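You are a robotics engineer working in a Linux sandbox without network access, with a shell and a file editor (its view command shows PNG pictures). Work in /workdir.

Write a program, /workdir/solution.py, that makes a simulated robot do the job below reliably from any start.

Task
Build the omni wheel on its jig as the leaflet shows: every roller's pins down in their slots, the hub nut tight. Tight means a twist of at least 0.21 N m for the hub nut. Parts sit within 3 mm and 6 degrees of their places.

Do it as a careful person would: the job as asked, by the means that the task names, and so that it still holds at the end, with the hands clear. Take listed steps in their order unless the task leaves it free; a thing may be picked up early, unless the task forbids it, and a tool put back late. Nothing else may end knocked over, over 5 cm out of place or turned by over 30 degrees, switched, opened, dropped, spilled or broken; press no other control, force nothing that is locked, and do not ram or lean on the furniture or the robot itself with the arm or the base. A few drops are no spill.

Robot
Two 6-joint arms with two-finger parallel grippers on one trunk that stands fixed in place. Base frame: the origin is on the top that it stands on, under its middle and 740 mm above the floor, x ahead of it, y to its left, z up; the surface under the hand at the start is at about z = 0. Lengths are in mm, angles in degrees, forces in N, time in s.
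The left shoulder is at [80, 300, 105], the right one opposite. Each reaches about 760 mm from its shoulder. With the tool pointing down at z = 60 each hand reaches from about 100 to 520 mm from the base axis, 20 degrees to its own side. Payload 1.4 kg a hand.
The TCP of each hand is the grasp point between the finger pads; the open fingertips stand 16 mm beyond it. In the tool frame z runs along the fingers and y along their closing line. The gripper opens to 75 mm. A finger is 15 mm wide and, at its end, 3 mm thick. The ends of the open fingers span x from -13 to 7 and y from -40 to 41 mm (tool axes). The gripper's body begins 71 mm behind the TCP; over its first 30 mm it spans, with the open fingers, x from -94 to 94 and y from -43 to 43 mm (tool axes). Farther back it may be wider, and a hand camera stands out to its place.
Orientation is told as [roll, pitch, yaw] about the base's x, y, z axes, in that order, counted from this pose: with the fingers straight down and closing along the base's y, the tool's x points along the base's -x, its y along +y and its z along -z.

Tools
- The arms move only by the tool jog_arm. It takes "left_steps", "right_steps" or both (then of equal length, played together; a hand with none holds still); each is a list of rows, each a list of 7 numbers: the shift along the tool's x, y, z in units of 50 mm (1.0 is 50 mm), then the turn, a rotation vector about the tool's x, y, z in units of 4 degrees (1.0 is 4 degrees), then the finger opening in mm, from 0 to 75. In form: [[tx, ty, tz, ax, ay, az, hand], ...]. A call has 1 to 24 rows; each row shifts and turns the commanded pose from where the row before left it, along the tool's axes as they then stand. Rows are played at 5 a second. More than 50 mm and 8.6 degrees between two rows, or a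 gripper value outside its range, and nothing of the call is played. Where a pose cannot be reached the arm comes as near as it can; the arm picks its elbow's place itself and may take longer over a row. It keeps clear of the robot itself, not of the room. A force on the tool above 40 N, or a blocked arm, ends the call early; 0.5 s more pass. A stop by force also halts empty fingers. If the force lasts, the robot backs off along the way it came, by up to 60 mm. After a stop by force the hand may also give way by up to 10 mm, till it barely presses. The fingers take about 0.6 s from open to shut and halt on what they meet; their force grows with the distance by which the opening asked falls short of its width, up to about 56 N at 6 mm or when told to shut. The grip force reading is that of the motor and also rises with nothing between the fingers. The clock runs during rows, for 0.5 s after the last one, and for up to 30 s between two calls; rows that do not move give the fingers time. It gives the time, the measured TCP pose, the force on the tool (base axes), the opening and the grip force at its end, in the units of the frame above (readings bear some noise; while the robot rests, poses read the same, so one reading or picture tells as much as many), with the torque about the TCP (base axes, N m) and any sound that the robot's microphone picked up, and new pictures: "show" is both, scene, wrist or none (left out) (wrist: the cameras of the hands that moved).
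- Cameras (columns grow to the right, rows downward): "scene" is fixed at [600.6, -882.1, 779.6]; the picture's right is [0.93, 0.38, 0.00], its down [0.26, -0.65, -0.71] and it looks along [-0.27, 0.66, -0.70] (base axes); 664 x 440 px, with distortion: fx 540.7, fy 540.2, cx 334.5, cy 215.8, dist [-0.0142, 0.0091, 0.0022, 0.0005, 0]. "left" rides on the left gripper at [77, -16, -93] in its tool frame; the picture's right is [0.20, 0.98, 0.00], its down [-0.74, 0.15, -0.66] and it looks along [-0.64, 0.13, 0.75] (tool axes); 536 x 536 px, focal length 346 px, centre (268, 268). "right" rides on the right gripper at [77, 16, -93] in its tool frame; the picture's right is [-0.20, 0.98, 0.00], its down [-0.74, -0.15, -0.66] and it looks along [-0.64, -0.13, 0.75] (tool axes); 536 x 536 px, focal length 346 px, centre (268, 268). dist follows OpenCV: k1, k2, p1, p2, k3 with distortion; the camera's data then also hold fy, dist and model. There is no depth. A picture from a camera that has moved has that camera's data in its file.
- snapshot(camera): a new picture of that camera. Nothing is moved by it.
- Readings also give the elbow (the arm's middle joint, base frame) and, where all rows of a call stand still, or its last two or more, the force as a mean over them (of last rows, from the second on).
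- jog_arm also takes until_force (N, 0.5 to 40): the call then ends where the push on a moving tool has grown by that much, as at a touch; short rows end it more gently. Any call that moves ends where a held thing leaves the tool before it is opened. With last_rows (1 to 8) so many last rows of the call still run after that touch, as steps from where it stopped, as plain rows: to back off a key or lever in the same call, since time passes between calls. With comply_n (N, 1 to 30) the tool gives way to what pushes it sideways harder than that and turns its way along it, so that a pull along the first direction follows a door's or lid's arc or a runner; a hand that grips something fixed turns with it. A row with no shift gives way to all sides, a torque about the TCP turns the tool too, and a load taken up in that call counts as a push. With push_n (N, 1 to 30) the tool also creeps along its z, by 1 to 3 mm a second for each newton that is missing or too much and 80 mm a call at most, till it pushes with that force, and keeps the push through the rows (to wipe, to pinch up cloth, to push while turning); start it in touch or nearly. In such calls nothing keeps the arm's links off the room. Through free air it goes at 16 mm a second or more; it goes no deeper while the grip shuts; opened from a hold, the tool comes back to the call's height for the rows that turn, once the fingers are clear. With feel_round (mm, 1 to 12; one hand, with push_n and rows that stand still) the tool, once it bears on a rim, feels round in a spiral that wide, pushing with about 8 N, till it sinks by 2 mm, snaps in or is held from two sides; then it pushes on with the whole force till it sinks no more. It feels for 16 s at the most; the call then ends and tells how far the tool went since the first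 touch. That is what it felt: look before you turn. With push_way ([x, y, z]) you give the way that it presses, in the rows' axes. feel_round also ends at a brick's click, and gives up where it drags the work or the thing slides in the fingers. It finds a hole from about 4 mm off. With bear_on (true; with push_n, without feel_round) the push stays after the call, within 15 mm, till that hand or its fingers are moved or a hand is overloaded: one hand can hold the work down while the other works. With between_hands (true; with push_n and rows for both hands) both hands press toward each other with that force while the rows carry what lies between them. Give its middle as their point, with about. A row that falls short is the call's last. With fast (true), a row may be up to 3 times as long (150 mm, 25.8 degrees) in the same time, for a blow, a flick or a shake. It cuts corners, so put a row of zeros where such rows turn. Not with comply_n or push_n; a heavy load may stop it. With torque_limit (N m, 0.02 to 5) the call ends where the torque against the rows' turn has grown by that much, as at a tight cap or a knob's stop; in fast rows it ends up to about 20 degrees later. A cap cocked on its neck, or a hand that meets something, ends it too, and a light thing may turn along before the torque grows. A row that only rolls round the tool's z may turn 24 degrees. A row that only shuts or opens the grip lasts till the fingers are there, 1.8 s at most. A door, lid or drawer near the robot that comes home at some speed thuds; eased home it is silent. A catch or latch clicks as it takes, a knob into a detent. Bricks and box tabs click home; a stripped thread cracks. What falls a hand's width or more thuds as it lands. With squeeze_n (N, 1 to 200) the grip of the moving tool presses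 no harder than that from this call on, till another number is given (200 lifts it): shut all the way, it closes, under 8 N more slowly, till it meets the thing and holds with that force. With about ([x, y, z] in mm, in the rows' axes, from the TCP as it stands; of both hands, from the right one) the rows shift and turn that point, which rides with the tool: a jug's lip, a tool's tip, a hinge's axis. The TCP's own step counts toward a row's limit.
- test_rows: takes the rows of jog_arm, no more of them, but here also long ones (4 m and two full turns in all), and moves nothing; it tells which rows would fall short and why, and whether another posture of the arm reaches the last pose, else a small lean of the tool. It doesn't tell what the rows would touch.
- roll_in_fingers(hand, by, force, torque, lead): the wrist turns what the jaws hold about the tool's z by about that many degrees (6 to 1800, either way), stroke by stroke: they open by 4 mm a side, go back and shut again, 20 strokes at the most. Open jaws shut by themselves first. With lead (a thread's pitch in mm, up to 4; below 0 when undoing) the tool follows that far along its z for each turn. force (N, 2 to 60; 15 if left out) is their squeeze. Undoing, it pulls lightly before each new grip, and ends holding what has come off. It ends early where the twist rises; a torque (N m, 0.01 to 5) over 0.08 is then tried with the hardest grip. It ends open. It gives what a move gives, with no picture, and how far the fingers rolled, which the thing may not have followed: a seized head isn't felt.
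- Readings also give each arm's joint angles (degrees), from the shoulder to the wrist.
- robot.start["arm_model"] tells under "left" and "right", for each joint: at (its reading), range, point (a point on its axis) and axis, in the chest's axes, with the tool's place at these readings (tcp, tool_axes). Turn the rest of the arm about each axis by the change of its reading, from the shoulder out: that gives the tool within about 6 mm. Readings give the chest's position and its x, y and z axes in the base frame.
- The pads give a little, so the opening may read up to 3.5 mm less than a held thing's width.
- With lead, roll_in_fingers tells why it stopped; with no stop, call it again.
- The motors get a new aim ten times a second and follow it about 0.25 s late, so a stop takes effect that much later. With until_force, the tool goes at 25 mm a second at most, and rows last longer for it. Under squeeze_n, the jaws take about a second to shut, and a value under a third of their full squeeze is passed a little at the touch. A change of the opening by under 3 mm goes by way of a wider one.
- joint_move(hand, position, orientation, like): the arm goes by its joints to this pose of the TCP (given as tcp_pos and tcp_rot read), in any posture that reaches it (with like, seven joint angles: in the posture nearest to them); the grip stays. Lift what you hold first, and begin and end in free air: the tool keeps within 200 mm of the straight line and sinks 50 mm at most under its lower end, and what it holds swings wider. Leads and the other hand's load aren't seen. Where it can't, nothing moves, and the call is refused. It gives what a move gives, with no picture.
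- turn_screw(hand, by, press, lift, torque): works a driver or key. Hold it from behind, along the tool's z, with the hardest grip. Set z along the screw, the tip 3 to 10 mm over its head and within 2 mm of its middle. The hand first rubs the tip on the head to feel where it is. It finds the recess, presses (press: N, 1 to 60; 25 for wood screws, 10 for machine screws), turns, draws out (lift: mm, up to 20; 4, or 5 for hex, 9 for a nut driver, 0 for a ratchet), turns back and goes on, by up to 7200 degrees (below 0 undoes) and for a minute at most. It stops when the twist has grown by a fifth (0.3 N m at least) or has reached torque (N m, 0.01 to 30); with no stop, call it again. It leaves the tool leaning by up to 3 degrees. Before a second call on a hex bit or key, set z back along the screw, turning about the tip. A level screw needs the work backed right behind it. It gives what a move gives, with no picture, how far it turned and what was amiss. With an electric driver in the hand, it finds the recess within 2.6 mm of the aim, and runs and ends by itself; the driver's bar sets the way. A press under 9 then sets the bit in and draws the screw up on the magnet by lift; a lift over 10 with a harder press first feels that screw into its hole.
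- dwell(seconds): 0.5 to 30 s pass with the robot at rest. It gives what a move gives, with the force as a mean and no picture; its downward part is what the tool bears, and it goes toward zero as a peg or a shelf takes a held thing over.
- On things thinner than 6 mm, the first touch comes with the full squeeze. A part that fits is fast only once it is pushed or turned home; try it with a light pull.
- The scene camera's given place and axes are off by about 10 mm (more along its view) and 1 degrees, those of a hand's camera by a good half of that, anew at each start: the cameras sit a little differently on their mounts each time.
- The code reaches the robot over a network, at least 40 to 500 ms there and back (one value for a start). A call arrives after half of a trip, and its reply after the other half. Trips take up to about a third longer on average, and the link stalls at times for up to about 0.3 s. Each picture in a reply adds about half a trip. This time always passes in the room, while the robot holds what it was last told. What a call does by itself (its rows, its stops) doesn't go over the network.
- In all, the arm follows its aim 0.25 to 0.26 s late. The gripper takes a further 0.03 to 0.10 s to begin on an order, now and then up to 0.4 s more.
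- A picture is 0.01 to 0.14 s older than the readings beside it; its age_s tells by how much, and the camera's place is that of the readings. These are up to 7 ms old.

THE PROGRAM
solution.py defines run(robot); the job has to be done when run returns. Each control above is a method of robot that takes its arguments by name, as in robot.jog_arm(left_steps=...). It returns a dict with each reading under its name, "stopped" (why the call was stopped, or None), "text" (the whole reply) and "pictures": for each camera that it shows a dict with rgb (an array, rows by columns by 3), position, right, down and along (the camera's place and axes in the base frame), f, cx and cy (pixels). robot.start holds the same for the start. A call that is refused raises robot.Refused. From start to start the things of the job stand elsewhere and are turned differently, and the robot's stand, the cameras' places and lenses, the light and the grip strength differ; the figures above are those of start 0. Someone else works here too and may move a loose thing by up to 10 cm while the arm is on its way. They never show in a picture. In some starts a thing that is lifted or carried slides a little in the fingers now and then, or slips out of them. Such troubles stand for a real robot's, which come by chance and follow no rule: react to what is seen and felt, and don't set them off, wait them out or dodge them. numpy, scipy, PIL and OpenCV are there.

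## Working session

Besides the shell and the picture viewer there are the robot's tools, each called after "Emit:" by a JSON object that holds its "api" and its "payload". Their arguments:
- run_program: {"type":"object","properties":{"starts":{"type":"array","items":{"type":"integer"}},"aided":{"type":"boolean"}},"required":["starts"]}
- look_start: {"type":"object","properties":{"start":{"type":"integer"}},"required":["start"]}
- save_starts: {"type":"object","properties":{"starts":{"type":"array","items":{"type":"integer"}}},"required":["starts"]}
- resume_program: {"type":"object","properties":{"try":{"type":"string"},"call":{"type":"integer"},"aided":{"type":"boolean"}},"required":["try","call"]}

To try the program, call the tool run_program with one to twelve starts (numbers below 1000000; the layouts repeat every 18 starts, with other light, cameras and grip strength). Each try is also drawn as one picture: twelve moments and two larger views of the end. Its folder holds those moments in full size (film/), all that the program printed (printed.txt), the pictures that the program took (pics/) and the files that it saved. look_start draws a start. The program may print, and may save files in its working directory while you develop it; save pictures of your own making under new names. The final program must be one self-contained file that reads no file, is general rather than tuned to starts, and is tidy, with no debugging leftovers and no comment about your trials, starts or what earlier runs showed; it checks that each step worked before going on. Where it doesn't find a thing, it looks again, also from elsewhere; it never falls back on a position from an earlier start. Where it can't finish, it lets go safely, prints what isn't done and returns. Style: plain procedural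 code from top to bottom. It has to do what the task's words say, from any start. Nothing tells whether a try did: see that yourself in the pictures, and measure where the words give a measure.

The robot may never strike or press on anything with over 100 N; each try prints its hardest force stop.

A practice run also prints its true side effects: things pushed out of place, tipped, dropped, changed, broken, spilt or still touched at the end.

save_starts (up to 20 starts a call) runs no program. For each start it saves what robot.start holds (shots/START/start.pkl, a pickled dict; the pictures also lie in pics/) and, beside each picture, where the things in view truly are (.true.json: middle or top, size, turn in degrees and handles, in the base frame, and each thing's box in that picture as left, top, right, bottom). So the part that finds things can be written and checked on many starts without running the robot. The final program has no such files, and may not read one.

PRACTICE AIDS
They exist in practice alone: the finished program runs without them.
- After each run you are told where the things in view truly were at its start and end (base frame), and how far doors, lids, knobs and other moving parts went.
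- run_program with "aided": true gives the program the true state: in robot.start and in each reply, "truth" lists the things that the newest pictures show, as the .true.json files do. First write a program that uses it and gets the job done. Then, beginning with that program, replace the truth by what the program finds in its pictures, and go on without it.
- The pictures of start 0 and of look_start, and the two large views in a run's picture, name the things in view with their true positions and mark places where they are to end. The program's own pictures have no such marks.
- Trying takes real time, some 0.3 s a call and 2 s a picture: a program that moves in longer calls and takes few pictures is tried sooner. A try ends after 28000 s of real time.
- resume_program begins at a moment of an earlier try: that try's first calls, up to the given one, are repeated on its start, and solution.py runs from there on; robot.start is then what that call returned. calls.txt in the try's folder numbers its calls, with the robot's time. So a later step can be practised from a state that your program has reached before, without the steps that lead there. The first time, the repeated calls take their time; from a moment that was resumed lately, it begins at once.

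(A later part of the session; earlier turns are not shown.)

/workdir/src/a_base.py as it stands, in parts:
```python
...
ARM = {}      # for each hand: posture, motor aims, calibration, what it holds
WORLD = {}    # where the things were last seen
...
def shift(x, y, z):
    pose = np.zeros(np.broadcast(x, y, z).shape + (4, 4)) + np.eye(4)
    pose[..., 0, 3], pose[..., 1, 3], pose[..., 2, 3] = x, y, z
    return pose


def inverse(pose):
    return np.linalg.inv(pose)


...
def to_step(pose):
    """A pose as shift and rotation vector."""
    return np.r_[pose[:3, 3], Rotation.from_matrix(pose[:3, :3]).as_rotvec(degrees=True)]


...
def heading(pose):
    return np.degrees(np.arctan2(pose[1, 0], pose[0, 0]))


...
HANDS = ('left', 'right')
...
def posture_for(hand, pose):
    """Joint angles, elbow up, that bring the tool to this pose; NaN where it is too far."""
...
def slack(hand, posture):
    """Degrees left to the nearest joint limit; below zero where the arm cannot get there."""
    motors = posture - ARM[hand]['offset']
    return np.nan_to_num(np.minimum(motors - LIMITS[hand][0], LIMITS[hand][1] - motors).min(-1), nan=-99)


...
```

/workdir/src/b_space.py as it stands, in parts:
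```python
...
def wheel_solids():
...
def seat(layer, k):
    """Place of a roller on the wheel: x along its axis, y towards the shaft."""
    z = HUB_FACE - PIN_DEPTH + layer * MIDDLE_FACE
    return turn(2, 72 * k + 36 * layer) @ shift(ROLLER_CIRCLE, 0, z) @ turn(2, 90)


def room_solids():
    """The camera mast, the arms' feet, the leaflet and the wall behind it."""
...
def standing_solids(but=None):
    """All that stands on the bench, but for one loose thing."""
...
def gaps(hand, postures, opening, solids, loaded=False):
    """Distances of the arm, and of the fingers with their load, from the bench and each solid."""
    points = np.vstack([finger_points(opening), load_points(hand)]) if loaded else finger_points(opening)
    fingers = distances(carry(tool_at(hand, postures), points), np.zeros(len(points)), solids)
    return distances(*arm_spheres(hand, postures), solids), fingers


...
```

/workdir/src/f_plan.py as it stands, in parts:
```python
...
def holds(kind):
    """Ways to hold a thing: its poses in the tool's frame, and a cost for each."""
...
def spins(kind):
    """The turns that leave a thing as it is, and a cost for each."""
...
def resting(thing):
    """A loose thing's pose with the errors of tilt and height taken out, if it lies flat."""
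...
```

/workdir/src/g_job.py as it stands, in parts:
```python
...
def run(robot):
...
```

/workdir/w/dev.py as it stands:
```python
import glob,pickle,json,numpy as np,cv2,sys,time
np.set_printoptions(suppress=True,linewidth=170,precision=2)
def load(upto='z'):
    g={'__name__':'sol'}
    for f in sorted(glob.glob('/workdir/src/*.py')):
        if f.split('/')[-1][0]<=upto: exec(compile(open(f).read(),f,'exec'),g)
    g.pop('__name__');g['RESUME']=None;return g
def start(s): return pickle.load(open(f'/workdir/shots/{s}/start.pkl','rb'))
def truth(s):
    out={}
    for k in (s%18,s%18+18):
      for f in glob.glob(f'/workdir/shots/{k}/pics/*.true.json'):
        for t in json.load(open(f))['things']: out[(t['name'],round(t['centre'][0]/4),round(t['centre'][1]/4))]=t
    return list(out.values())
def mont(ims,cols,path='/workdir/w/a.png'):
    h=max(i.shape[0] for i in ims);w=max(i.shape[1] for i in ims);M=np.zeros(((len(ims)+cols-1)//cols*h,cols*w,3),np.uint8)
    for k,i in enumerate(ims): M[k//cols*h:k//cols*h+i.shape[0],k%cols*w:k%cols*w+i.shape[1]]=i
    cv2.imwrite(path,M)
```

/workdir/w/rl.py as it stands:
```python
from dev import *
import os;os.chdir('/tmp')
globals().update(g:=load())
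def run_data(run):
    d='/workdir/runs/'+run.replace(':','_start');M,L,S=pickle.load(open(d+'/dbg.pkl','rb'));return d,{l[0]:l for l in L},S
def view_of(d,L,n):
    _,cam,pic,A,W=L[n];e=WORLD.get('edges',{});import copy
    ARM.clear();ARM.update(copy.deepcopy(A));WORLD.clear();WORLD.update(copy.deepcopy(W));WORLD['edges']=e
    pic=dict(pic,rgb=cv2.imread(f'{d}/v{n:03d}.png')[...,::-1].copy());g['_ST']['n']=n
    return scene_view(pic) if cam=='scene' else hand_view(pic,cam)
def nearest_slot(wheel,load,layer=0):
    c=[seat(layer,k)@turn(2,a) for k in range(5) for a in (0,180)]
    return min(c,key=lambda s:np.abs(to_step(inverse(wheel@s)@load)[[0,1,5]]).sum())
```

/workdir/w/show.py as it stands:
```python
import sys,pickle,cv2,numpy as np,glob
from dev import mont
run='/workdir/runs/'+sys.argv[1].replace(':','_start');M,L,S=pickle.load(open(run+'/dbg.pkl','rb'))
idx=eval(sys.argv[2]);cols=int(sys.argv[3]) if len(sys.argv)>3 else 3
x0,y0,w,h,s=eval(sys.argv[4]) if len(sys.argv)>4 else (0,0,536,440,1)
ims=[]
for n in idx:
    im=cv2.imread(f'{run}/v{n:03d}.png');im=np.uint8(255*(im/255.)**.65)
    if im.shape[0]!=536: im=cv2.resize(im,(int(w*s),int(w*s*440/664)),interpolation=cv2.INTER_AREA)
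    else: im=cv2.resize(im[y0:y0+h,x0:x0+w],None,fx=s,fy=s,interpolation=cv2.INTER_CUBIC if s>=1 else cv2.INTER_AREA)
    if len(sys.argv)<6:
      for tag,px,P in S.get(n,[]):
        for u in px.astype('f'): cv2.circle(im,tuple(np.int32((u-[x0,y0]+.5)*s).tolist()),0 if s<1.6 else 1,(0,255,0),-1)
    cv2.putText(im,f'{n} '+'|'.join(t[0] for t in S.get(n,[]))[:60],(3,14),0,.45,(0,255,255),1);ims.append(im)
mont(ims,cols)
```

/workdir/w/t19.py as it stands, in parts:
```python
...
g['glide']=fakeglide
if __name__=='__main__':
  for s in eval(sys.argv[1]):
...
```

```bash
cd /workdir/runs; for s in 7 11 15; do echo == $s; grep -nE "STOP|PLAN|RELAY|PUT|TROUBLE|pull|no way|not |calib|STRAY" 015_start$s/log.txt | cut -c1-150; done; tail -75 015_start7/log.txt | head -58 | cut -c1-200
```

```text
== 7
8:  32.9 c15 p6 calib left [ 0.0  1.2 -1.5 -1.1  0.8 -5.6  0.1 -8.5  5.6] [[-0.3 -0.4 -0.3 -0.7  0.1  0.0]
16:  46.1 c20 p8 PLAN roller 1.00 [297.1 215.6  14.4] 1
39: 103.3 c50 p21 PLAN roller 0.00 [331.6 247.1  15.3] 1
58: 148.1 c74 p31 PLAN roller 0.05 [121.0 -19.2  19.9] 1
60: 156.6 c76 p32 take: not where it was
62: 156.6 c76 p32 PLAN roller 0.00 [400.9 309.0  14.5] 1
81: 206.0 c102 p43 PLAN roller 1.47 [366.3 277.8  14.4] 0
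104: 261.0 c133 p57 PLAN roller 5.52 [ 94.9 -65.0  20.3] 0
127: 304.6 c156 p67 STRAYS roller []
130: 308.7 c158 p68 PLAN middle 4.27 [563.1 189.7   0.9] 0
153: 361.2 c187 p81 STRAYS middle []
156: 361.2 c187 p81 PLAN roller 0.00 [133.8 -39.6  19.3] 2
174: 399.8 c208 p90 PLAN roller 0.00 [435.5 340.0  14.8] 1
195: 453.1 c237 p102 PLAN roller 1.32 [209.5  12.4  20.0] 0
216: 505.6 c266 p115 PLAN roller 1.44 [173.4 -12.0  15.2] 0
306: 694.9 c377 p171 PUT ASIDE True
314: 712.6 c384 p173 STRAYS roller []
317: 717.4 c386 p174 PLAN roller 5.22 [252.3  37.5  16.0] 0
337: 762.4 c411 p185 PLAN roller inf [236.1  59.0  19.5] 0
339: 769.0 c413 p186 RELAY inf [355.0 -10.0  11.0]
340: 769.0 c413 p186 TROUBLE Traceback (most recent call last):
353:    raise RuntimeError(f'there is no way to take the {NAMES[kind]}')
354:RuntimeError: there is no way to take the roller
== 11
8:  32.5 c15 p6 calib right [  0.0   0.3   0.8   3.9   0.7   4.1 -31.4  -7.0  -4.1] [[-0.9  0.6 -0.3  0.7  0.0  0.0]
15:  46.3 c21 p9 PLAN roller 0.00 [ 379.8 -307.5   12.2] 1
46: 105.8 c57 p26 PLAN roller 0.00 [169.6 -53.7  15.5] 1
63: 143.3 c79 p35 PLAN roller 0.00 [203.4 -85.7  15.2] 0
82: 183.8 c102 p45 PLAN roller 0.00 [ 345.6 -276.1   12.4] 1
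104: 235.8 c132 p58 PLAN roller 0.00 [ 413.9 -339.2   12.7] 0
127: 277.8 c157 p69 STRAYS roller []
131: 286.3 c160 p70 PLAN middle 1.50 [311.8  79.6   2.5] 0
154: 347.4 c189 p81 STRAYS middle []
157: 347.4 c189 p81 PLAN roller 0.00 [ 482.2 -402.3   13.3] 1
174: 390.2 c212 p90 PLAN roller 0.00 [135.8 -21.5  15.5] 0
199: 440.2 c243 p104 PLAN roller 0.00 [ 448.0 -370.8   12.9] 2
225: 494.6 c276 p119 PLAN roller 3.17 [102.4   9.8  17.1] 1
242: 530.2 c297 p128 PLAN roller 18.96 [68.6 41.8 17.5] 0
244: 535.8 c299 p129 RELAY 19.64 [220.0  35.0  11.0]
249: 575.1 c308 p133 calib left [-0.0  0.3  0.2 -0.8 -2.3  1.7 10.2  2.0 -0.7] [[-0.0  0.9  0.3 -0.1 -0.2  0.9]
252: 583.2 c311 p134 take: not where it was
254: 583.2 c311 p134 PLAN roller inf [94.4 43.6 15.2] 0
256: 587.1 c313 p135 RELAY inf [400.0  35.0  11.0]
257: 587.1 c313 p135 TROUBLE Traceback (most recent call last):
270:    raise RuntimeError(f'there is no way to take the {NAMES[kind]}')
271:RuntimeError: there is no way to take the roller
== 15
8:  29.0 c15 p6 calib left [-0.0  0.5 -0.8 -0.2 -1.8 -1.7  5.1 -4.3  1.9] [[-1.5  0.2 -0.5 -0.5  0.9 -0.2]
17:  45.0 c22 p9 PLAN roller 1.00 [237.4 -73.8  16.9] 1
20:  54.7 c25 p10 take: not where it was
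22:  54.7 c25 p10 PLAN roller 0.00 [205.0 -67.5  17.4] 1
41:  91.7 c50 p21 PLAN roller 3.23 [ 332.9 -118.2   19.6] 0
64: 143.0 c82 p34 PLAN roller 5.89 [ 469.8 -134.7   16.7] 1
71: 165.8 c92 p38 calib right [ 0.0  0.6 -0.1  1.2  1.3  1.2 -9.9 -1.2 -1.5] [[ 0.7  1.3 -1.0  0.8 -0.4  0.4]
94: 202.1 c117 p49 PLAN roller 11.44 [ 605.9 -105.3   19.7] 0
115: 255.4 c148 p61 PLAN roller inf [ 368.1 -122.9   13.0] 0
117: 261.6 c150 p62 RELAY inf [265.0  35.0  11.0]
118: 261.6 c150 p62 TROUBLE Traceback (most recent call last):
131:    raise RuntimeError(f'there is no way to take the {NAMES[kind]}')
132:RuntimeError: there is no way to take the roller
 648.5 c349 p156   sink 0 1
 648.5 c350 p157    miss [ 0.3 -0.1  2.8  0.0  1.0 -0.2] held [ 0.7 -0.2  5.7] wheel [392.4 103.0   0.3  -0.2  -0.3  12.0] [ 0.5  0.7 -0.3] 21.10
 652.1 c351 p157   sink 0 1.50
 652.1 c352 p158    miss [ 0.3 -0.1  2.7  0.0  0.9 -0.0] held [ 0.7 -0.2  5.7] wheel [391.5 102.3   0.5  -0.1  -0.3  12.0] [-0.2  0.8  1.6] 21.10
 655.7 c353 p158   sink 0 2
 655.7 c354 p159    miss [ 0.3 -0.1  2.7  0.0  0.8 -0.1] held [ 0.7 -0.2  5.7] wheel [391.7 102.3   0.0  -0.1  -0.3  12.2] [0.4 0.4 3.1] 21.10
 655.7 c354 p159  line up 15.50 [-1.3  0.0  0.0  0.0  0.0  0.0]
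 655.7 c355 p160    miss [ 1.7 -0.1  2.6  0.0  0.9 -0.1] held [ 0.6 -0.2  5.8] wheel [391.7 102.3   0.0  -0.1  -0.3  12.2] [0.4 0.4 3.1] 21.10
 659.2 c357 p161    miss [ 0.9  0.7 13.2  0.0 -0.3  1.0] held [-0.3  0.0  6.9] wheel [391.7 101.8   0.6  -0.3  -0.3  10.8] [ 0.4  0.3 -0.1] 21.10
 662.7 c359 p162    miss [-0.5  0.3 15.8  0.0 -0.2  0.2] held [-0.3  0.0  6.9] wheel [391.6 102.0   0.5  -0.2  -0.3  10.9] [0.4 0.5 0.5] 21.10
 666.3 c361 p163    miss [ 0.5 -0.1 15.7  0.0 -0.4  0.1] held [-0.4  0.0  7.0] wheel [391.2 101.6   0.7  -0.2  -0.3  10.8] [ 1.1  0.3 -0.2] 21.10
 669.8 c363 p164    miss [-0.9  0.0 15.1  0.0 -0.1  0.1] held [-0.4 -0.0  7.0] wheel [391.8 102.3   0.9  -0.3  -0.3  10.9] [ 0.8  0.5 -1.0] 21.10
 673.4 c365 p165    miss [-0.8  0.4 15.3  0.0 -0.2  0.0] held [-0.4  0.0  7.0] wheel [391.4 101.9   0.7  -0.2  -0.2  10.8] [ 0.1  0.3 -0.8] 21.10
 677.0 c367 p166    miss [ 0.1 -0.1 15.0 -0.0 -0.4 -0.1] held [-0.4 -0.0  7.0] wheel [391.6 102.1   1.1  -0.2  -0.3  10.8] [ 0.1  0.8 -1.0] 21.10
 680.5 c368 p166   sink 7 1
 680.5 c369 p167    miss [ 1.5  0.2 10.7 -0.0  0.0  1.3] held [ 0.0 -0.0  6.5] wheel [391.0 102.0   0.5  -0.2  -0.2   9.6] [-0.7  1.4 -0.1] 21.10
 684.2 c370 p167   sink 7 1.50
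 684.2 c371 p168    miss [ 0.9 -0.4  7.7 -0.0  1.1  1.4] held [ 0.6 -0.2  5.9] wheel [391.3 101.6   1.0  -0.2  -0.3   8.3] [ 0.6 -0.5 -0.7] 21.10
 687.8 c372 p168   sink 0 1
 687.8 c373 p169    miss [-0.4 -0.1  2.8 -0.0  1.8  0.7] held [ 0.7 -0.1  5.8] wheel [390.4 101.7   0.3  -0.1  -0.2   8.0] [ 0.7 -1.1  1.1] 21.10
 691.3 c374 p169   sink 0 1.50
 691.3 c375 p170    miss [-0.2 -0.2  2.8 -0.0  1.9  0.2] held [ 0.6 -0.1  5.9] wheel [391.4 102.5   0.4  -0.1  -0.3   7.9] [ 0.0 -0.3  1.9] 21.10
 694.9 c376 p170   sink 0 2
 694.9 c377 p171    miss [-0.2 -0.2  2.8 -0.0  1.9  0.0] held [ 0.6 -0.1  5.9] wheel [391.3 101.9   0.3  -0.1  -0.3   7.9] [0.4 1.2 1.8] 21.10
 694.9 c377 p171 PUT ASIDE True
 697.6 c378 p171 park left [ 60.0 -18.0 110.0  78.0   0.0   0.0] True
 708.5 c382 p172 travel left [-20.0  11.0  90.0  71.0   1.0 -97.0] 1
 712.6 c384 p173 SEATED [ 0.5 -0.8 -0.8  0.0 -1.0  0.8] 0.98
 712.6 c384 p173 SEATED [ 0.2 -0.3 -0.1  0.0  0.5 -0.5] 0.85
 712.6 c384 p173 SEATED [-0.8 -0.3 -0.8  0.0  1.3 -0.3] 1.00
 712.6 c384 p173 SEATED [ -0.6   0.9 -12.4   0.0   0.5  -0.8] 0.00
 712.6 c384 p173 SEATED [-0.5 -0.0  1.6  0.0 -2.9  2.0] 0.00
 712.6 c384 p173 STRAYS roller []
 712.6 c384 p173 CHECKPOINT roller13 cpu 55
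 712.6 c384 p173 travel left [ 61.0   4.0 103.0  82.0  -0.0   1.0] 1
 717.4 c386 p174 PLAN roller 5.22 [252.3  37.5  16.0] 0
 717.4 c386 p174 travel left [-59.0  16.0  98.0  60.0  -8.0  -0.0] 3
 724.4 c388 p175 take roller [ -3.2  -1.1 -44.0   0.1  -0.2   1.5] at [251.8  40.5  17.5] [-0.0  0.0  1.0]
 727.2 c390 p176 take roller [  1.5  -0.3 -20.4   0.1   0.1   0.3] at [252.3  39.9  17.1] [-0.0  0.0  1.0]
 729.9 c391 p176 take settled [-0.6 -0.5 -1.3  0.2  0.2 -0.1] [-58.0  19.6 104.3  51.5  -8.0  -0.4]
 733.7 c394 p177 held 20.90 [-0.7  0.0  1.9 -0.1 -0.7  0.6]
 733.7 c394 p177 travel left [-37.0  39.0  56.0  83.0  -5.0 -25.0] 2
 737.7 c395 p177  line up 15.50 [0.0 0.0 0.0 0.0 0.0 0.0]
 737.7 c396 p178    miss [ 1.3  0.8 21.3 -0.0  0.1  0.0] held [-0.3  0.1  7.9] wheel [391.1 103.9   0.2  -0.4  -0.1   7.5] [-0.5  0.2  0.3] 20.90
 740.3 c398 p179    miss [ 0.3  1.1 13.5  0.0  0.2 -0.0] held [-0.4  0.0  7.9] wheel [390.2 103.1  -0.2  -0.1  -0.1   7.2] [-0.1 -0.1  0.2] 20.90
 743.8 c400 p180    miss [ 0.0  0.6 13.7  0.0  0.3 -0.0] held [-0.4  0.0  8.0] wheel [390.5 102.5   0.1  -0.3  -0.2   7.2] [-0.5  0.7 -1.0] 20.90
 747.3 c402 p181    miss [-0.3 -0.1 14.3 -0.0  0.5  0.2] held [-0.3  0.0  7.9] wheel [390.3 102.9  -0.1  -0.2  -0.1   7.2] [-0.9  0.7 -1.3] 20.90
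 750.9 c403 p181   sink 7 1
 750.9 c404 p182    miss [ 0.4 -0.4 10.2 -0.0  1.0  0.2] held [-0.2  0.0  7.8] wheel [390.7 103.4   0.0  -0.2  -0.2   7.0] [-0.1  0.3 -0.4] 20.90
 754.4 c405 p182   sink 7 1.50
 754.4 c406 p183    miss [ 0.2 -0.0  6.1 -0.0  1.5  0.4] held [ 0.0 -0.0  7.5] wheel [390.4 103.4  -0.1  -0.2  -0.1   6.7] [-0.2  0.1 -1.0] 20.90
 757.9 c407 p183   sink 0 1
 757.9 c408 p184    miss [ 0.5  0.2  1.5  0.0  2.2 -0.0] held [ 0.1 -0.2  7.3] wheel [390.5 103.4  -0.3  -0.2  -0.1   6.2] [-0.3 -0.3 -0.9] 20.90
 762.4 c411 p185 SEATED [ 0.6  0.2  0.1 -0.0 -0.2  0.3] 0.99
 762.4 c411 p185 CHECKPOINT roller14 cpu 57
 762.4 c411 p185 PLAN roller inf [236.1  59.0  19.5] 0
 762.4 c411 p185 park left [ 60.0 -18.0 110.0  78.0   0.0   0.0] True
 769.0 c413 p186 RELAY inf [355.0 -10.0  11.0]
```

```bash
cd /workdir/w; python3 show.py 015:7 "[170,171,172,173,174,186]" 3 "(0,0,536,440,.9)"; sed -n 216,240p ../runs/015_start7/log.txt | cut -c1-170; sed -n 376,386p ../runs/015_start7/calls.txt
```

```text
 505.6 c266 p115 PLAN roller 1.44 [173.4 -12.0  15.2] 0
 505.6 c266 p115 travel left [-69.0  18.0  96.0  61.0  -1.0 -16.0] 2
 511.6 c268 p116 take roller [-11.7   1.2 -40.5   0.8  11.7  -4.6] at [174.1 -12.9  17.9] [-0.2 -0.0  1.0]
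 514.7 c270 p117 take roller [  0.3   1.3 -20.9   0.0   1.1  -0.8] at [175.1 -14.1  17.6] [-0.2 -0.0  1.0]
 523.0 c274 p117 take settled [ 0.4 -0.7 -0.1 -0.2  0.1 -0.0] [-71.1  10.3 115.8  36.5  -5.3 -11.9]
 526.9 c277 p118 held 21.10 [-1.4 -0.1  3.4 -0.4 12.7  2.0]
 526.9 c277 p118 travel left [-40.0  29.0  73.0  68.0 -17.0 -31.0] 2
 531.1 c278 p118  line up 15.50 [0.0 0.0 0.0 0.0 0.0 0.0]
 531.1 c279 p119    miss [-3.4  2.0 18.2  0.0  0.6 -0.5] held [-0.3  0.0  6.9] wheel [392.3 103.9   0.7  -0.2  -0.2  13.6] [-0.2  1.2 -1.0] 21.10
 534.6 c281 p120    miss [ 0.1 -0.2 15.8  0.0  0.2 -0.0] held [-0.2 -0.0  6.8] wheel [392.5 103.7   0.6  -0.2  -0.3  13.6] [-0.5 -0.9 -0.9] 21.10
 538.2 c282 p120   sink 7 1
 538.2 c283 p121    miss [ 0.2 -0.8  7.9 -0.0  1.2  0.7] held [ 0.6 -0.2  5.9] wheel [392.1 103.7   0.4  -0.2  -0.3  13.1] [ 0.1 -1.3 -1.7] 21.10
 541.8 c284 p121   sink 0 1
 541.8 c285 p122    miss [ 0.3 -0.2  2.6 -0.0  1.7  0.2] held [ 0.7 -0.1  5.7] wheel [392.2 103.3   0.5  -0.2  -0.3  13.1] [-0.2 -1.5  1.3] 21.10
 545.4 c286 p122   sink 0 1.50
 545.4 c287 p123    miss [ 0.2 -0.2  2.6  0.0  1.7 -0.2] held [ 0.8 -0.2  5.7] wheel [392.4 103.5   0.3  -0.1  -0.3  13.1] [-0.7  0.5  0.6] 21.10
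 549.0 c288 p123   sink 0 2
 549.0 c289 p124    miss [ 0.4 -0.2  2.6  0.0  1.7 -0.2] held [ 0.7 -0.1  5.8] wheel [392.0 103.5   0.2  -0.2  -0.2  13.3] [-1.2 -0.2  0.2] 21.10
 549.0 c289 p124  line up 15.50 [0.7 0.0 0.0 0.0 0.0 0.0]
 549.0 c290 p125    miss [-0.3 -0.2  2.6  0.0  1.6 -0.2] held [ 0.6 -0.1  5.9] wheel [391.9 103.5   0.2  -0.2  -0.2  13.3] [-1.2 -0.2  0.2] 21.10
 552.4 c292 p126    miss [ 1.5  1.8 13.7 -0.0 -0.0 -0.1] held [-0.3 -0.0  6.8] wheel [391.8 101.9   0.4  -0.2  -0.3  13.3] [-0.6  0.5 -0.7] 21.10
 556.0 c294 p127    miss [ 0.4 -0.5 13.0  0.0  0.3 -0.1] held [-0.3  0.0  6.9] wheel [392.0 102.5   0.6  -0.2  -0.3  13.4] [-0.1 -0.2 -0.8] 21.10
 559.5 c296 p128    miss [-0.7  0.4 15.9  0.0  0.3 -0.0] held [-0.2 -0.0  6.7] wheel [391.8 102.8   0.6  -0.1  -0.2  13.4] [ 0.2 -0.3 -0.8] 21.10
 563.1 c298 p129    miss [-0.4 -0.1 15.3  0.0  0.4 -0.0] held [-0.1 -0.0  6.5] wheel [392.3 103.2   0.5  -0.1  -0.3  13.5] [0.3 0.6 0.0] 21.10
 566.6 c299 p129   sink 7 1
376 694.9 s jog_arm
377 695.2 s snapshot
378 697.6 s jog_arm
379 703.1 s jog_arm
380 703.5 s snapshot
381 706.2 s jog_arm
382 708.5 s jog_arm
383 712.6 s jog_arm
384 712.9 s snapshot
385 717.4 s jog_arm
386 717.7 s snapshot
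```

View /workdir/w/a.png

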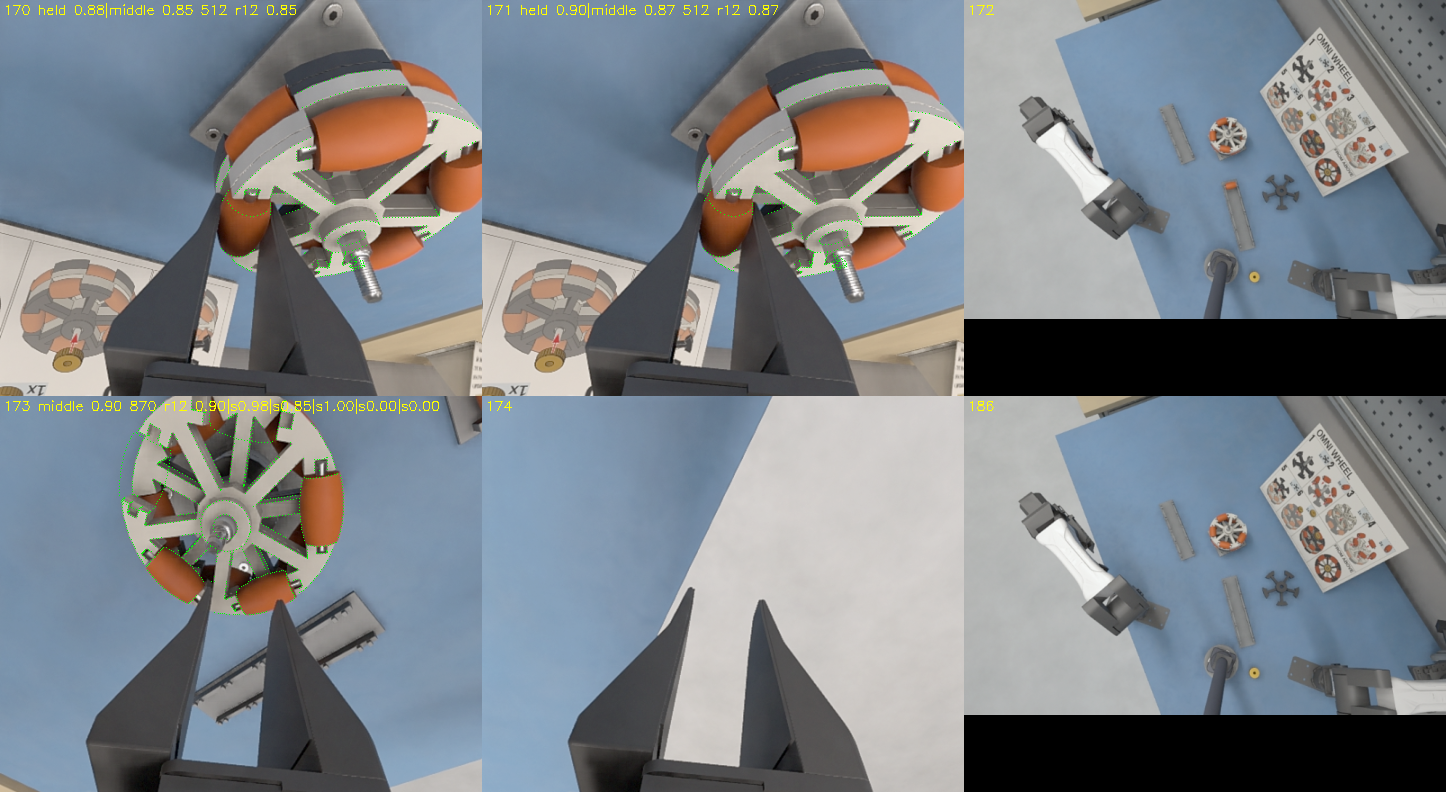

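```bash
cd /workdir/w; cat > t32.py <<'E'
from rl import *
import sys
def cp(run,c):
    a,w,s=pickle.load(open(f"/workdir/runs/{run.replace(':','_start')}/cp{c}.pkl",'rb'));ARM.clear();ARM.update(a);WORLD.update(w);WORLD['edges']={}
def why(h,kind,place,but=None,op=28,rise=22):
    held=holds(kind)[0];turns,tc=spins(kind);tools=place@turns[None]@inverse(held)[:,None]
    st=posture_for(h,np.array([tools,shift(0,0,rise)@tools,tools@shift(0,0,-28)]));room=slack(h,st).min(0);ok=room>0
    if not ok.any(): print(h,'unreachable',room.max());return
    b,f=gaps(h,st[0][ok],op,standing_solids(but));sc=np.minimum(b.min(1)-3,f.min(1)-.3)
    for k in np.argsort(-sc)[:3]: print(h,ok.sum(),'room',room[ok][k].round(1),'body',b[k].min().round(1),b[k].argmin(),'fing',f[k].min().round(1),f[k].argmin(),st[0][ok][k].round())
if __name__=='__main__':
    cp('015:15',148);print(WORLD['seated'],WORLD['wheel'][:3,3],heading(WORLD['wheel']),[ARM[h]['offset'] for h in HANDS],len(room_solids()),len(wheel_solids()))
    for k in range(5):
        if (0,k) not in WORLD['seated']:
            print((WORLD['wheel']@seat(0,k))[:3,3])
            for h in HANDS: why(h,'roller',WORLD['wheel']@seat(0,k))
    cp('015:11',311);th=[t for t in WORLD['loose'] if t['kind']=='roller'];print(len(th));th=th[0];print(to_step(th['pose']),[c[:2,3] for c in WORLD['cradles']])
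    for h in HANDS: why(h,'roller',resting(th),th,30)
E
python3 t32.py; cd ../runs; grep -cE "not held" 015_*/log.txt | tr '\n' ' '; echo; grep -E "STOP|not held|PUT|RELAY|pulled" 015_start{1,2,3,6,9,12,14,16}/log.txt | grep -v "torque" | cut -c1-220; grep -c "not where" 015_*/log.txt | tr '\n' ' '
```

```text
[(0, 1), (0, 0), (0, 3), (0, 2)] [397.1  39.0   0.0] 73.39711740636135 [array([-0.0,  0.5, -0.8, -0.2, -1.8, -1.7]), array([ 0.0,  0.6, -0.1,  1.2,  1.3,  1.2])] 11 19
[445.9  40.2  51.0]
left 295 room 3.5 body 36.7 5 fing 7.0 24 [-20.0  51.0  54.0  76.0  50.0  59.0]
left 295 room 1.8 body 30.7 15 fing 6.8 24 [-30.0  49.0  49.0  78.0  21.0  56.0]
left 295 room 6.6 body 16.0 15 fing 6.8 24 [-38.0  47.0  52.0  75.0   1.0  51.0]
right 212 room 9.8 body 33.9 7 fing 6.6 22 [ 29.0  57.0  42.0  71.0 -48.0 -49.0]
right 212 room 7.9 body 33.9 7 fing 6.1 13 [ 31.0  57.0  39.0  73.0 -42.0 -51.0]
right 212 room 1.1 body 19.2 15 fing 5.8 13 [ 40.0  56.0  36.0  75.0 -16.0 -50.0]
1
[94.4 43.6 15.2 -0.4  1.2 46.6] [array([203.4, -85.7]), array([169.6, -53.7]), array([135.8, -21.5]), array([102.4,   9.8]), array([68.6, 41.8]), array([ 482.2, -402.3]), array([ 448.0, -370.8]), array([ 413.9, -339.2]), array([ 379.8, -307.5]), array([ 345.6, -276.1])]
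left 504 room 33.8 body 7.6 2 fing -0.6 48 [-84.0 -14.0 141.0  30.0   7.0  50.0]
left 504 room 37.0 body 8.4 2 fing -0.6 48 [-82.0 -11.0 138.0  34.0  11.0  51.0]
left 504 room 40.1 body 8.4 2 fing -0.6 48 [-80.0  -8.0 135.0  37.0  14.0  52.0]
right 431 room 22.1 body 7.8 2 fing -1.4 48 [ 75.0  32.0  89.0  64.0 -12.0  27.0]
right 431 room 19.2 body 3.2 3 fing -1.4 48 [76.0 34.0 86.0 67.0 -8.0 29.0]
right 431 room 24.8 body 10.8 2 fing -1.4 48 [ 74.0  31.0  92.0  61.0 -15.0  25.0]
015_start1/log.txt:0 015_start11/log.txt:0 015_start12/log.txt:0 015_start14/log.txt:0 015_start15/log.txt:0 015_start16/log.txt:0 015_start2/log.txt:0 015_start3/log.txt:2 015_start5/log.txt:0 015_start6/log.txt:0 015_start7/log.txt:0 015_start9/log.txt:0 
015_start1/log.txt: 354.4 c169 p66 PUT ASIDE True
015_start2/log.txt: 288.8 c170 p72 PUT ASIDE True
015_start3/log.txt: 249.9 c161 p69 take: not held 7.00
015_start3/log.txt: 271.3 c172 p72 take: not held 0.00
015_start3/log.txt: 301.5 c188 p76 STOP stopped in row 17 (left hand): the arm was blocked; the commanded pose is now the measured one [] 33.00 [ 1.1 -1.2  0.3]
015_start9/log.txt: 130.0 c69 p29 STOP None ['right hand out of reach, approached as far as the arm can'] 29.60 [-0.3  0.1  0.5]
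015_start9/log.txt: 131.7 c71 p30 STOP None ['right hand out of reach, approached as far as the arm can'] 29.60 [ 0.0 -0.6 -0.4]
015_start9/log.txt: 132.9 c72 p30 STOP None ['right hand out of reach, approached as far as the arm can'] 29.60 [ 0.1  0.2 -0.6]
015_start9/log.txt: 182.5 c101 p42 STOP None ['right hand out of reach, approached as far as the arm can'] 30.00 [0.9 0.2 1.7]
015_start9/log.txt: 184.3 c103 p43 STOP None ['right hand out of reach, approached as far as the arm can'] 30.00 [1.8 1.4 3.0]
015_start12/log.txt: 192.1 c116 p50 STOP None ['right hand out of reach, approached as far as the arm can'] 29.90 [-0.3  0.3  0.2]
015_start12/log.txt: 193.4 c118 p51 STOP None ['right hand out of reach, approached as far as the arm can'] 29.90 [0.5 0.6 0.3]
015_start16/log.txt: 333.3 c202 p86 STOP None ['right hand out of reach, approached as far as the arm can'] 30.00 [ 0.7  0.1 -0.2]
015_start16/log.txt: 629.9 c386 p164 pulled [-0.1 -5.5  2.4  1.3  0.1 -0.2] 0.20 [0.6 0.3 0.9]
015_start1/log.txt:2 015_start11/log.txt:1 015_start12/log.txt:1 015_start14/log.txt:0 015_start15/log.txt:1 015_start16/log.txt:0 015_start2/log.txt:0 015_start3/log.txt:2 015_start5/log.txt:1 015_start6/log.txt:1 015_start7/log.txt:1 015_start9/log.txt:0 
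```

```bash
cd /workdir/runs; awk '/CHECKPOINT middle/{f=1} /CHECKPOINT roller10/{f=0} f' 015_start1/log.txt | cut -c1-175 | sed 's/  */ /g'| head -90
```

```text
 303.8 c149 p60 CHECKPOINT middle cpu 25
 303.8 c149 p60 park right [-130.0 -18.0 110.0 78.0 0.0 -80.0] True
 312.5 c151 p60 travel left [-25.0 28.0 71.0 81.0 -0.0 32.0] 1
 315.7 c153 p61 PLAN middle 6.92 [360.8 157.7 1.1] 0
 315.7 c153 p61 park left [-30.0 -18.0 110.0 78.0 0.0 0.0] True
 320.0 c154 p61 park left [ 10.0 -18.0 110.0 78.0 0.0 0.0] True
 323.0 c155 p61 travel right [60.0 54.0 37.0 69.0 14.0 32.0] 1
 333.5 c158 p62 take: not where it was
 333.5 c158 p62 CHECKPOINT middle cpu 26
 333.5 c158 p62 PLAN middle 7.09 [379.3 163.0 4.6] 0
 333.5 c158 p62 travel right [59.0 50.0 45.0 60.0 17.0 31.0] 1
 336.6 c160 p63 take middle [ 8.3 2.1 -39.0 0.1 0.6 -0.6] at [380.8 162.0 3.9] [0.0 0.0 1.0]
 339.5 c162 p64 take middle [ 0.3 -2.9 -22.1 0.4 0.2 0.1] at [380.3 162.5 3.5] [0.0 0.0 1.0]
 344.4 c164 p64 take settled [-0.8 0.5 0.8 0.1 -0.0 0.1] [58.1 56.0 41.9 56.4 16.1 30.1]
 348.7 c167 p65 held 24.40 [ 0.0 0.6 -0.6 0.8 -0.5 -0.0]
 348.7 c167 p65 travel right [ 19.0 -8.0 105.0 53.0 1.0 1.0] 3
 354.4 c168 p65 line up 65.00 [0.0 0.0 0.0 0.0 0.0 0.0]
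 354.4 c169 p66 miss [-4.2 -2.3 66.1 0.4 0.5 0.0] held [18.5 0.6 37.7] wheel [ 358.8 -198.8 1.1 -0.4 0.2 54.2] [-0.6 -0.1 -0.3] 24.40
 354.4 c169 p66 PUT ASIDE True
 357.3 c170 p66 park right [-130.0 -18.0 110.0 78.0 0.0 0.0] True
 364.3 c173 p67 travel right [-74.0 -20.0 137.0 33.0 -1.0 -2.0] 1
 375.5 c179 p69 travel right [ 6.0 -4.0 105.0 72.0 -2.0 95.0] 2
 380.9 c181 p70 travel right [18.0 0.0 90.0 74.0 -0.0 -0.0] 1
 386.9 c183 p71 STRAYS middle []
 386.9 c183 p71 travel right [ 6.0 -4.0 105.0 72.0 -2.0 95.0] 1
 392.8 c185 p72 SEATED [ 0.2 -0.4 0.5 0.0 -0.3 -0.3] 1.00
 392.8 c185 p72 SEATED [ 0.5 0.1 -1.5 -0.0 -0.5 0.4] 0.98
 392.8 c185 p72 SEATED [ 1.2 -0.8 -1.7 0.0 -1.5 0.4] 0.96
 392.8 c185 p72 SEATED [-0.0 -0.8 -0.7 0.0 -0.9 0.4] 0.97
 392.8 c185 p72 SEATED [-0.7 -0.6 -0.1 0.0 1.0 -0.4] 0.99
 392.8 c185 p72 STRAYS roller []
 392.8 c185 p72 CHECKPOINT middle cpu 30
 392.8 c185 p72 travel right [-87.0 -14.0 119.0 67.0 -2.0 95.0] 1
 397.8 c187 p73 PLAN middle 2.04 [ 133.0 -562.0 6.7] 0
 397.8 c187 p73 travel right [-74.0 -1.0 114.0 57.0 -0.0 -2.0] 1
 404.1 c189 p74 take middle [ 0.0 3.0 -37.5 -0.3 0.4 -0.1] at [ 130.9 -561.1 5.6] [-0.0 -0.0 1.0]
 407.0 c191 p75 take middle [ -0.5 1.6 -18.0 -0.2 0.3 -0.1] at [ 130.9 -561.5 5.5] [-0.0 -0.0 1.0]
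 411.9 c193 p75 take settled [ 0.6 -0.6 -0.1 -0.4 -0.1 -0.1] [-74.6 2.5 119.3 47.8 -0.4 -2.4]
 416.0 c196 p76 held 24.20 [-0.8 -0.5 0.0 -1.3 -0.8 0.0]
 416.0 c196 p76 travel right [18.0 11.0 82.0 77.0 -1.0 0.0] 2
 421.2 c197 p76 line up 65.00 [0.0 0.0 0.0 0.0 0.0 0.0]
 421.2 c198 p77 miss [-0.2 -0.3 65.5 0.3 0.5 0.1] held [ 7.7 -0.5 40.1] wheel [ 356.4 -199.1 -0.7 -0.1 0.0 54.0] [-0.3 0.7 -1.6] 24.20
 425.3 c199 p77 sink 51.00 1
 425.3 c200 p78 miss [-0.8 0.0 50.3 -0.5 0.5 -0.1] held [ 7.7 -0.5 40.1] wheel [ 356.9 -198.9 -0.5 0.2 -0.4 54.0] [-0.5 0.1 -1.2] 24.20
 429.5 c201 p78 sink 37.00 1
 429.5 c202 p79 miss [ 0.3 -0.3 39.8 0.2 -0.1 0.1] held [ 7.7 -0.5 40.1] wheel [ 357.1 -199.3 -0.5 0.1 -0.3 53.9] [-0.3 0.5 0.2] 24.20
 433.3 c203 p79 sink 37.00 1.50
 433.3 c204 p80 miss [ 0.0 -0.1 33.7 0.3 1.0 0.0] held [ 7.7 -0.5 40.1] wheel [ 357.1 -198.8 -0.2 0.2 -0.3 54.0] [ 0.0 -0.5 0.2] 24.20
 433.3 c204 p80 line up 11 [0.0 0.0 0.0 0.0 0.0 0.0]
 433.3 c205 p81 miss [ 0.0 -0.1 33.7 0.3 1.1 0.1] held [ 7.7 -0.5 40.1] wheel [ 357.2 -198.8 -0.2 0.2 -0.3 54.0] [ 0.0 -0.5 0.2] 24.20
 437.2 c207 p82 miss [-0.3 0.7 10.2 0.1 0.2 -0.1] held [ 7.7 -0.5 40.1] wheel [ 357.2 -198.8 -0.2 0.2 -0.3 54.0] [ 0.8 0.2 -0.5] 24.20
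 440.9 c209 p83 miss [ 0.1 -0.2 10.5 0.0 0.2 -0.2] held [ 7.7 -0.5 40.1] wheel [ 357.2 -198.8 -0.2 0.2 -0.3 54.0] [-0.4 0.3 -1.5] 24.20
 444.6 c210 p83 sink 0 1
 444.6 c211 p84 miss [ 0.2 -0.6 0.4 0.1 0.9 0.0] held [ 7.1 -0.4 40.2] wheel [ 357.2 -198.8 -0.2 0.2 -0.3 54.0] [-1.2 -0.3 -0.3] 24.20
 449.5 c214 p85 IN PLACE middle [-0.6 -0.0 0.2 0.1 0.4 -0.1]
 449.5 c214 p85 IN PLACE middle [-0.6 -0.0 0.2 0.1 0.4 -0.1]
 449.5 c214 p85 STRAYS middle []
 449.5 c214 p85 IN PLACE middle [-0.6 -0.0 0.2 0.1 0.4 -0.1]
```

```bash
cd /workdir/runs; awk '/CHECKPOINT middle/{f=1} /CHECKPOINT roller10/{f=0} f' 015_start2/log.txt | cut -c1-175 | sed 's/  */ /g'| head -32; echo;  awk '/CHECKPOINT middle/{f=1} /CHECKPOINT roller10/{f=0} f' 015_start3/log.txt | cut -c1-175 | sed 's/  */ /g'| head -42
```

```text
 264.6 c156 p67 CHECKPOINT middle cpu 28
 264.6 c156 p67 travel left [ 6.0 32.0 67.0 65.0 2.0 -102.0] 1
 267.7 c158 p68 PLAN middle 4.81 [589.6 301.0 0.3] 0
 267.7 c158 p68 travel left [ 1.0 51.0 40.0 69.0 3.0 8.0] 1
 273.3 c160 p69 take middle [ 2.9 1.6 -42.6 -0.1 -0.0 -0.5] at [592.2 299.7 1.5] [ 0.0 -0.0 1.0]
 275.5 c162 p70 take middle [ 3.2 0.9 -17.2 -0.0 0.5 -0.0] at [592.3 299.3 0.5] [0.0 0.0 1.0]
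 281.3 c165 p70 take settled [-0.5 0.2 1.2 0.0 -0.1 -0.1] [ 0.2 56.1 40.5 63.5 2.7 7.6]
 284.9 c168 p71 held 24.10 [-0.1 0.2 1.3 -0.1 -0.6 -0.1]
 284.9 c168 p71 travel left [-22.0 5.0 91.0 67.0 -9.0 -27.0] 2
 288.8 c169 p71 line up 65.00 [0.0 0.0 0.0 0.0 0.0 0.0]
 288.8 c170 p72 miss [ 1.6 -3.1 72.4 -0.3 -0.3 -0.1] held [12.5 0.1 38.1] wheel [366.3 181.7 0.3 -0.2 -0.3 6.2] [ 1.0 -1.0 1.2] 24.10
 288.8 c170 p72 PUT ASIDE True
 291.1 c171 p72 park left [ 90.0 -18.0 110.0 78.0 0.0 0.0] True
 295.9 c173 p73 travel left [ 35.0 -12.0 130.0 43.0 -0.0 -2.0] 1
 304.8 c179 p75 travel left [-13.0 22.0 72.0 87.0 0.0 -46.0] 1
 308.8 c181 p76 travel left [-21.0 15.0 71.0 86.0 0.0 0.0] 1
 313.0 c183 p77 STRAYS middle []
 313.0 c183 p77 travel left [-13.0 22.0 72.0 87.0 0.0 -46.0] 1
 317.0 c185 p78 SEATED [-0.2 -1.0 -0.7 -0.0 -2.7 1.1] 0.97
 317.0 c185 p78 SEATED [-0.6 -1.0 -1.2 0.0 2.3 -1.1] 0.99
 317.0 c185 p78 SEATED [-1.2 -0.6 -1.9 0.0 2.6 -0.6] 0.99
 317.0 c185 p78 SEATED [ 0.2 -0.2 1.1 -0.0 2.5 0.6] 0.85
 317.0 c185 p78 SEATED [ 0.5 -0.3 -1.7 0.0 -3.1 0.5] 0.99
 317.0 c185 p78 STRAYS roller []
 317.0 c185 p78 CHECKPOINT middle cpu 32
 317.0 c185 p78 travel left [35.0 18.0 86.0 85.0 -0.0 0.0] 1
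 320.6 c187 p79 PLAN middle 0.00 [263.1 445.8 1.2] 0
 320.6 c187 p79 travel left [ 36.0 6.0 108.0 66.0 0.0 -0.0] 1
 323.9 c189 p80 take middle [ 0.5 -0.7 -43.2 0.1 -0.0 0.2] at [263.9 446.4 0.8] [-0.0 0.0 1.0]
 326.1 c191 p81 take middle [ -0.0 0.3 -19.5 0.0 -0.0 0.0] at [263.8 445.4 0.5] [-0.0 0.0 1.0]
 328.4 c192 p81 take settled [-0.6 -0.5 -1.0 -0.1 0.1 -0.1] [ 35.6 8.4 115.5 56.3 0.0 -0.5]
 331.9 c195 p82 held 24.10 [ 1.4 -0.5 1.3 0.4 -0.9 -0.3]

 230.3 c150 p66 CHECKPOINT middle cpu 28
 230.3 c150 p66 travel left [ -9.0 37.0 62.0 57.0 -3.0 102.0] 1
 233.5 c152 p67 PLAN middle 8.07 [657.4 273.1 3.7] 0
 233.5 c152 p67 travel left [ 1.0 51.0 47.0 50.0 12.0 18.0] 1
 238.4 c154 p68 take middle [ 5.6 -0.3 -37.5 0.2 0.6 0.2] at [659.1 273.0 2.9] [ 0.0 -0.0 1.0]
 240.4 c156 p69 take middle [ -3.2 3.1 -27.5 -0.4 -0.8 -0.1] at [662.1 270.5 3.1] [ 0.0 -0.0 1.0]
 247.7 c160 p69 take settled [ 0.4 0.4 0.5 -0.5 0.0 -0.0] [-0.5 62.8 31.4 52.6 12.2 17.1]
 249.9 c161 p69 take: not held 7.00
 253.2 c163 p69 CHECKPOINT middle cpu 30
 253.2 c163 p69 travel left [ 3.0 38.0 61.0 57.0 2.0 -103.0] 1
 258.1 c165 p70 PLAN middle 9.18 [685.9 259.3 3.6] 0
 258.1 c165 p70 travel left [-3.0 50.0 51.0 39.0 3.0 4.0] 1
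 263.2 c167 p71 take middle [ -1.2 1.0 -42.5 -0.1 -0.4 -0.1] at [685.7 258.3 3.2] [ 0.0 -0.0 1.0]
 265.2 c169 p72 take middle [ -0.0 1.4 -21.8 -0.1 -0.3 -0.0] at [687.7 257.0 3.0] [ 0.0 -0.0 1.0]
 268.7 c171 p72 take settled [-0.1 0.7 1.3 -0.3 0.1 0.1] [-3.2 62.5 34.3 43.4 3.3 3.4]
 271.3 c172 p72 take: not held 0.00
 274.8 c174 p72 CHECKPOINT middle cpu 30
 274.8 c174 p72 travel left [ 1.0 49.0 43.0 65.0 2.0 -103.0] 1
 279.3 c176 p73 PLAN middle 10.08 [705.8 254.9 4.2] 0
 279.3 c176 p73 travel left [-1.0 51.0 52.0 33.0 11.0 11.0] 1
 284.5 c178 p74 take middle [ 0.8 2.7 -38.8 0.1 0.1 -0.2] at [702.0 252.6 2.6] [ 0.0 -0.0 1.0]
 286.5 c180 p75 take middle [ 5.8 -1.1 -15.7 0.3 0.4 0.1] at [703.6 253.4 3.6] [ 0.0 -0.0 1.0]
 293.3 c184 p75 take settled [ 0.9 0.9 -3.0 -0.1 -0.1 0.0] [-2.0 62.2 38.2 35.4 10.3 10.3]
 296.5 c187 p76 held 33.00 [ 1.1 0.1 2.8 0.3 -3.0 0.2]
 296.5 c187 p76 travel left [-34.0 -10.0 113.0 35.0 -5.0 -6.0] 3
 301.5 c188 p76 STOP stopped in row 17 (left hand): the arm was blocked; the commanded pose is now the measured one [] 33.00 [ 1.1 -1.2 0.3]
 301.5 c188 p76 travel left [-19.0 11.0 88.0 72.0 41.0 75.0] 3
 305.9 c189 p76 line up 65.00 [0.0 0.0 0.0 0.0 0.0 0.0]
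 305.9 c190 p77 miss [ 1.3 -5.0 62.8 -1.0 2.6 -0.7] held [22.6 0.1 30.2] wheel [362.9 109.2 -1.9 -0.9 -0.2 10.2] [-0.9 -0.2 -1.4] 33.00
 308.1 c192 p78 miss [ 1.2 -4.8 62.7 -0.4 -0.4 -0.1] held [22.7 0.0 30.2] wheel [362.6 109.7 -2.1 -0.8 -0.2 10.2] [-1.3 -0.4 1.5] 33.00
 311.1 c194 p79 miss [-2.0 -1.9 58.4 0.8 0.7 -0.2] held [22.7 0.1 30.1] wheel [362.2 108.3 -1.3 -1.0 -0.2 10.1] [ 0.3 -0.3 0.2] 33.00
 313.5 c196 p80 miss [-1.7 -2.2 54.5 -0.8 0.1 0.0] held [22.6 0.0 30.3] wheel [362.1 108.5 -0.7 -0.8 -0.4 9.9] [ 1.1 -0.5 -1.4] 33.00
 315.7 c198 p81 miss [-1.6 -2.2 56.6 -0.7 0.2 0.1] held [22.6 0.1 30.3] wheel [361.7 108.4 -1.4 -0.9 -0.2 9.8] [ 0.2 0.0 -1.6] 33.00
 317.8 c200 p82 miss [-1.5 -2.3 59.4 -0.7 0.2 0.0] held [22.6 0.0 30.3] wheel [361.3 108.0 -1.6 -0.9 -0.2 9.8] [-0.8 -0.1 -0.6] 33.00
 319.9 c202 p83 miss [-0.9 -2.7 60.1 -0.7 0.2 0.0] held [22.6 0.0 30.3] wheel [361.8 108.7 -1.8 -0.9 -0.2 9.8] [-0.9 0.1 -0.3] 33.00
 323.0 c203 p83 sink 51.00 1
 323.0 c204 p84 miss [-1.4 -2.5 45.1 -2.7 0.3 -0.0] held [22.6 0.1 30.3] wheel [361.9 109.0 -0.9 -0.6 -0.4 9.8] [ 1.2 -0.3 0.4] 33.00
 326.0 c205 p84 sink 37.00 1
 326.0 c206 p85 miss [-0.1 -0.3 35.2 -3.9 0.2 -0.3] held [22.5 0.0 30.3] wheel [361.3 109.6 -1.3 -0.6 -0.5 10.1] [ 0.0 -0.6 -1.2] 33.00
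 326.0 c206 p85 line up 11 [0.0 0.0 0.0 0.0 0.0 0.0]
 326.0 c207 p86 miss [-0.1 -0.3 35.2 -3.9 0.2 -0.3] held [22.6 0.1 30.3] wheel [361.3 109.5 -1.3 -0.6 -0.5 10.1] [ 0.0 -0.6 -1.2] 33.00
 329.0 c209 p87 miss [ 0.1 -1.2 8.7 -0.1 -0.1 0.0] held [22.7 0.1 30.1] wheel [361.3 109.5 -1.3 -0.6 -0.5 10.1] [ 0.9 0.0 -0.4] 33.00
```

```bash
cd /workdir/w; python3 show.py 015:3 "[69,72,75,76,77,84]" 3 "(0,0,536,480,.9)"; cp a.png b.png; python3 show.py 015:1 "[66,77]" 2 "(0,0,536,480,.9)"; cp a.png c.png; python3 show.py 015:2 "[72]" 1 "(0,0,536,480,.9)"; python3 -c "
import cv2,numpy as np
a,b,c=[cv2.imread(x+'.png') for x in 'abc'];cv2.imwrite('a.png',np.vstack([b,np.hstack([c,a])]))"
```

```text
(no output)
```

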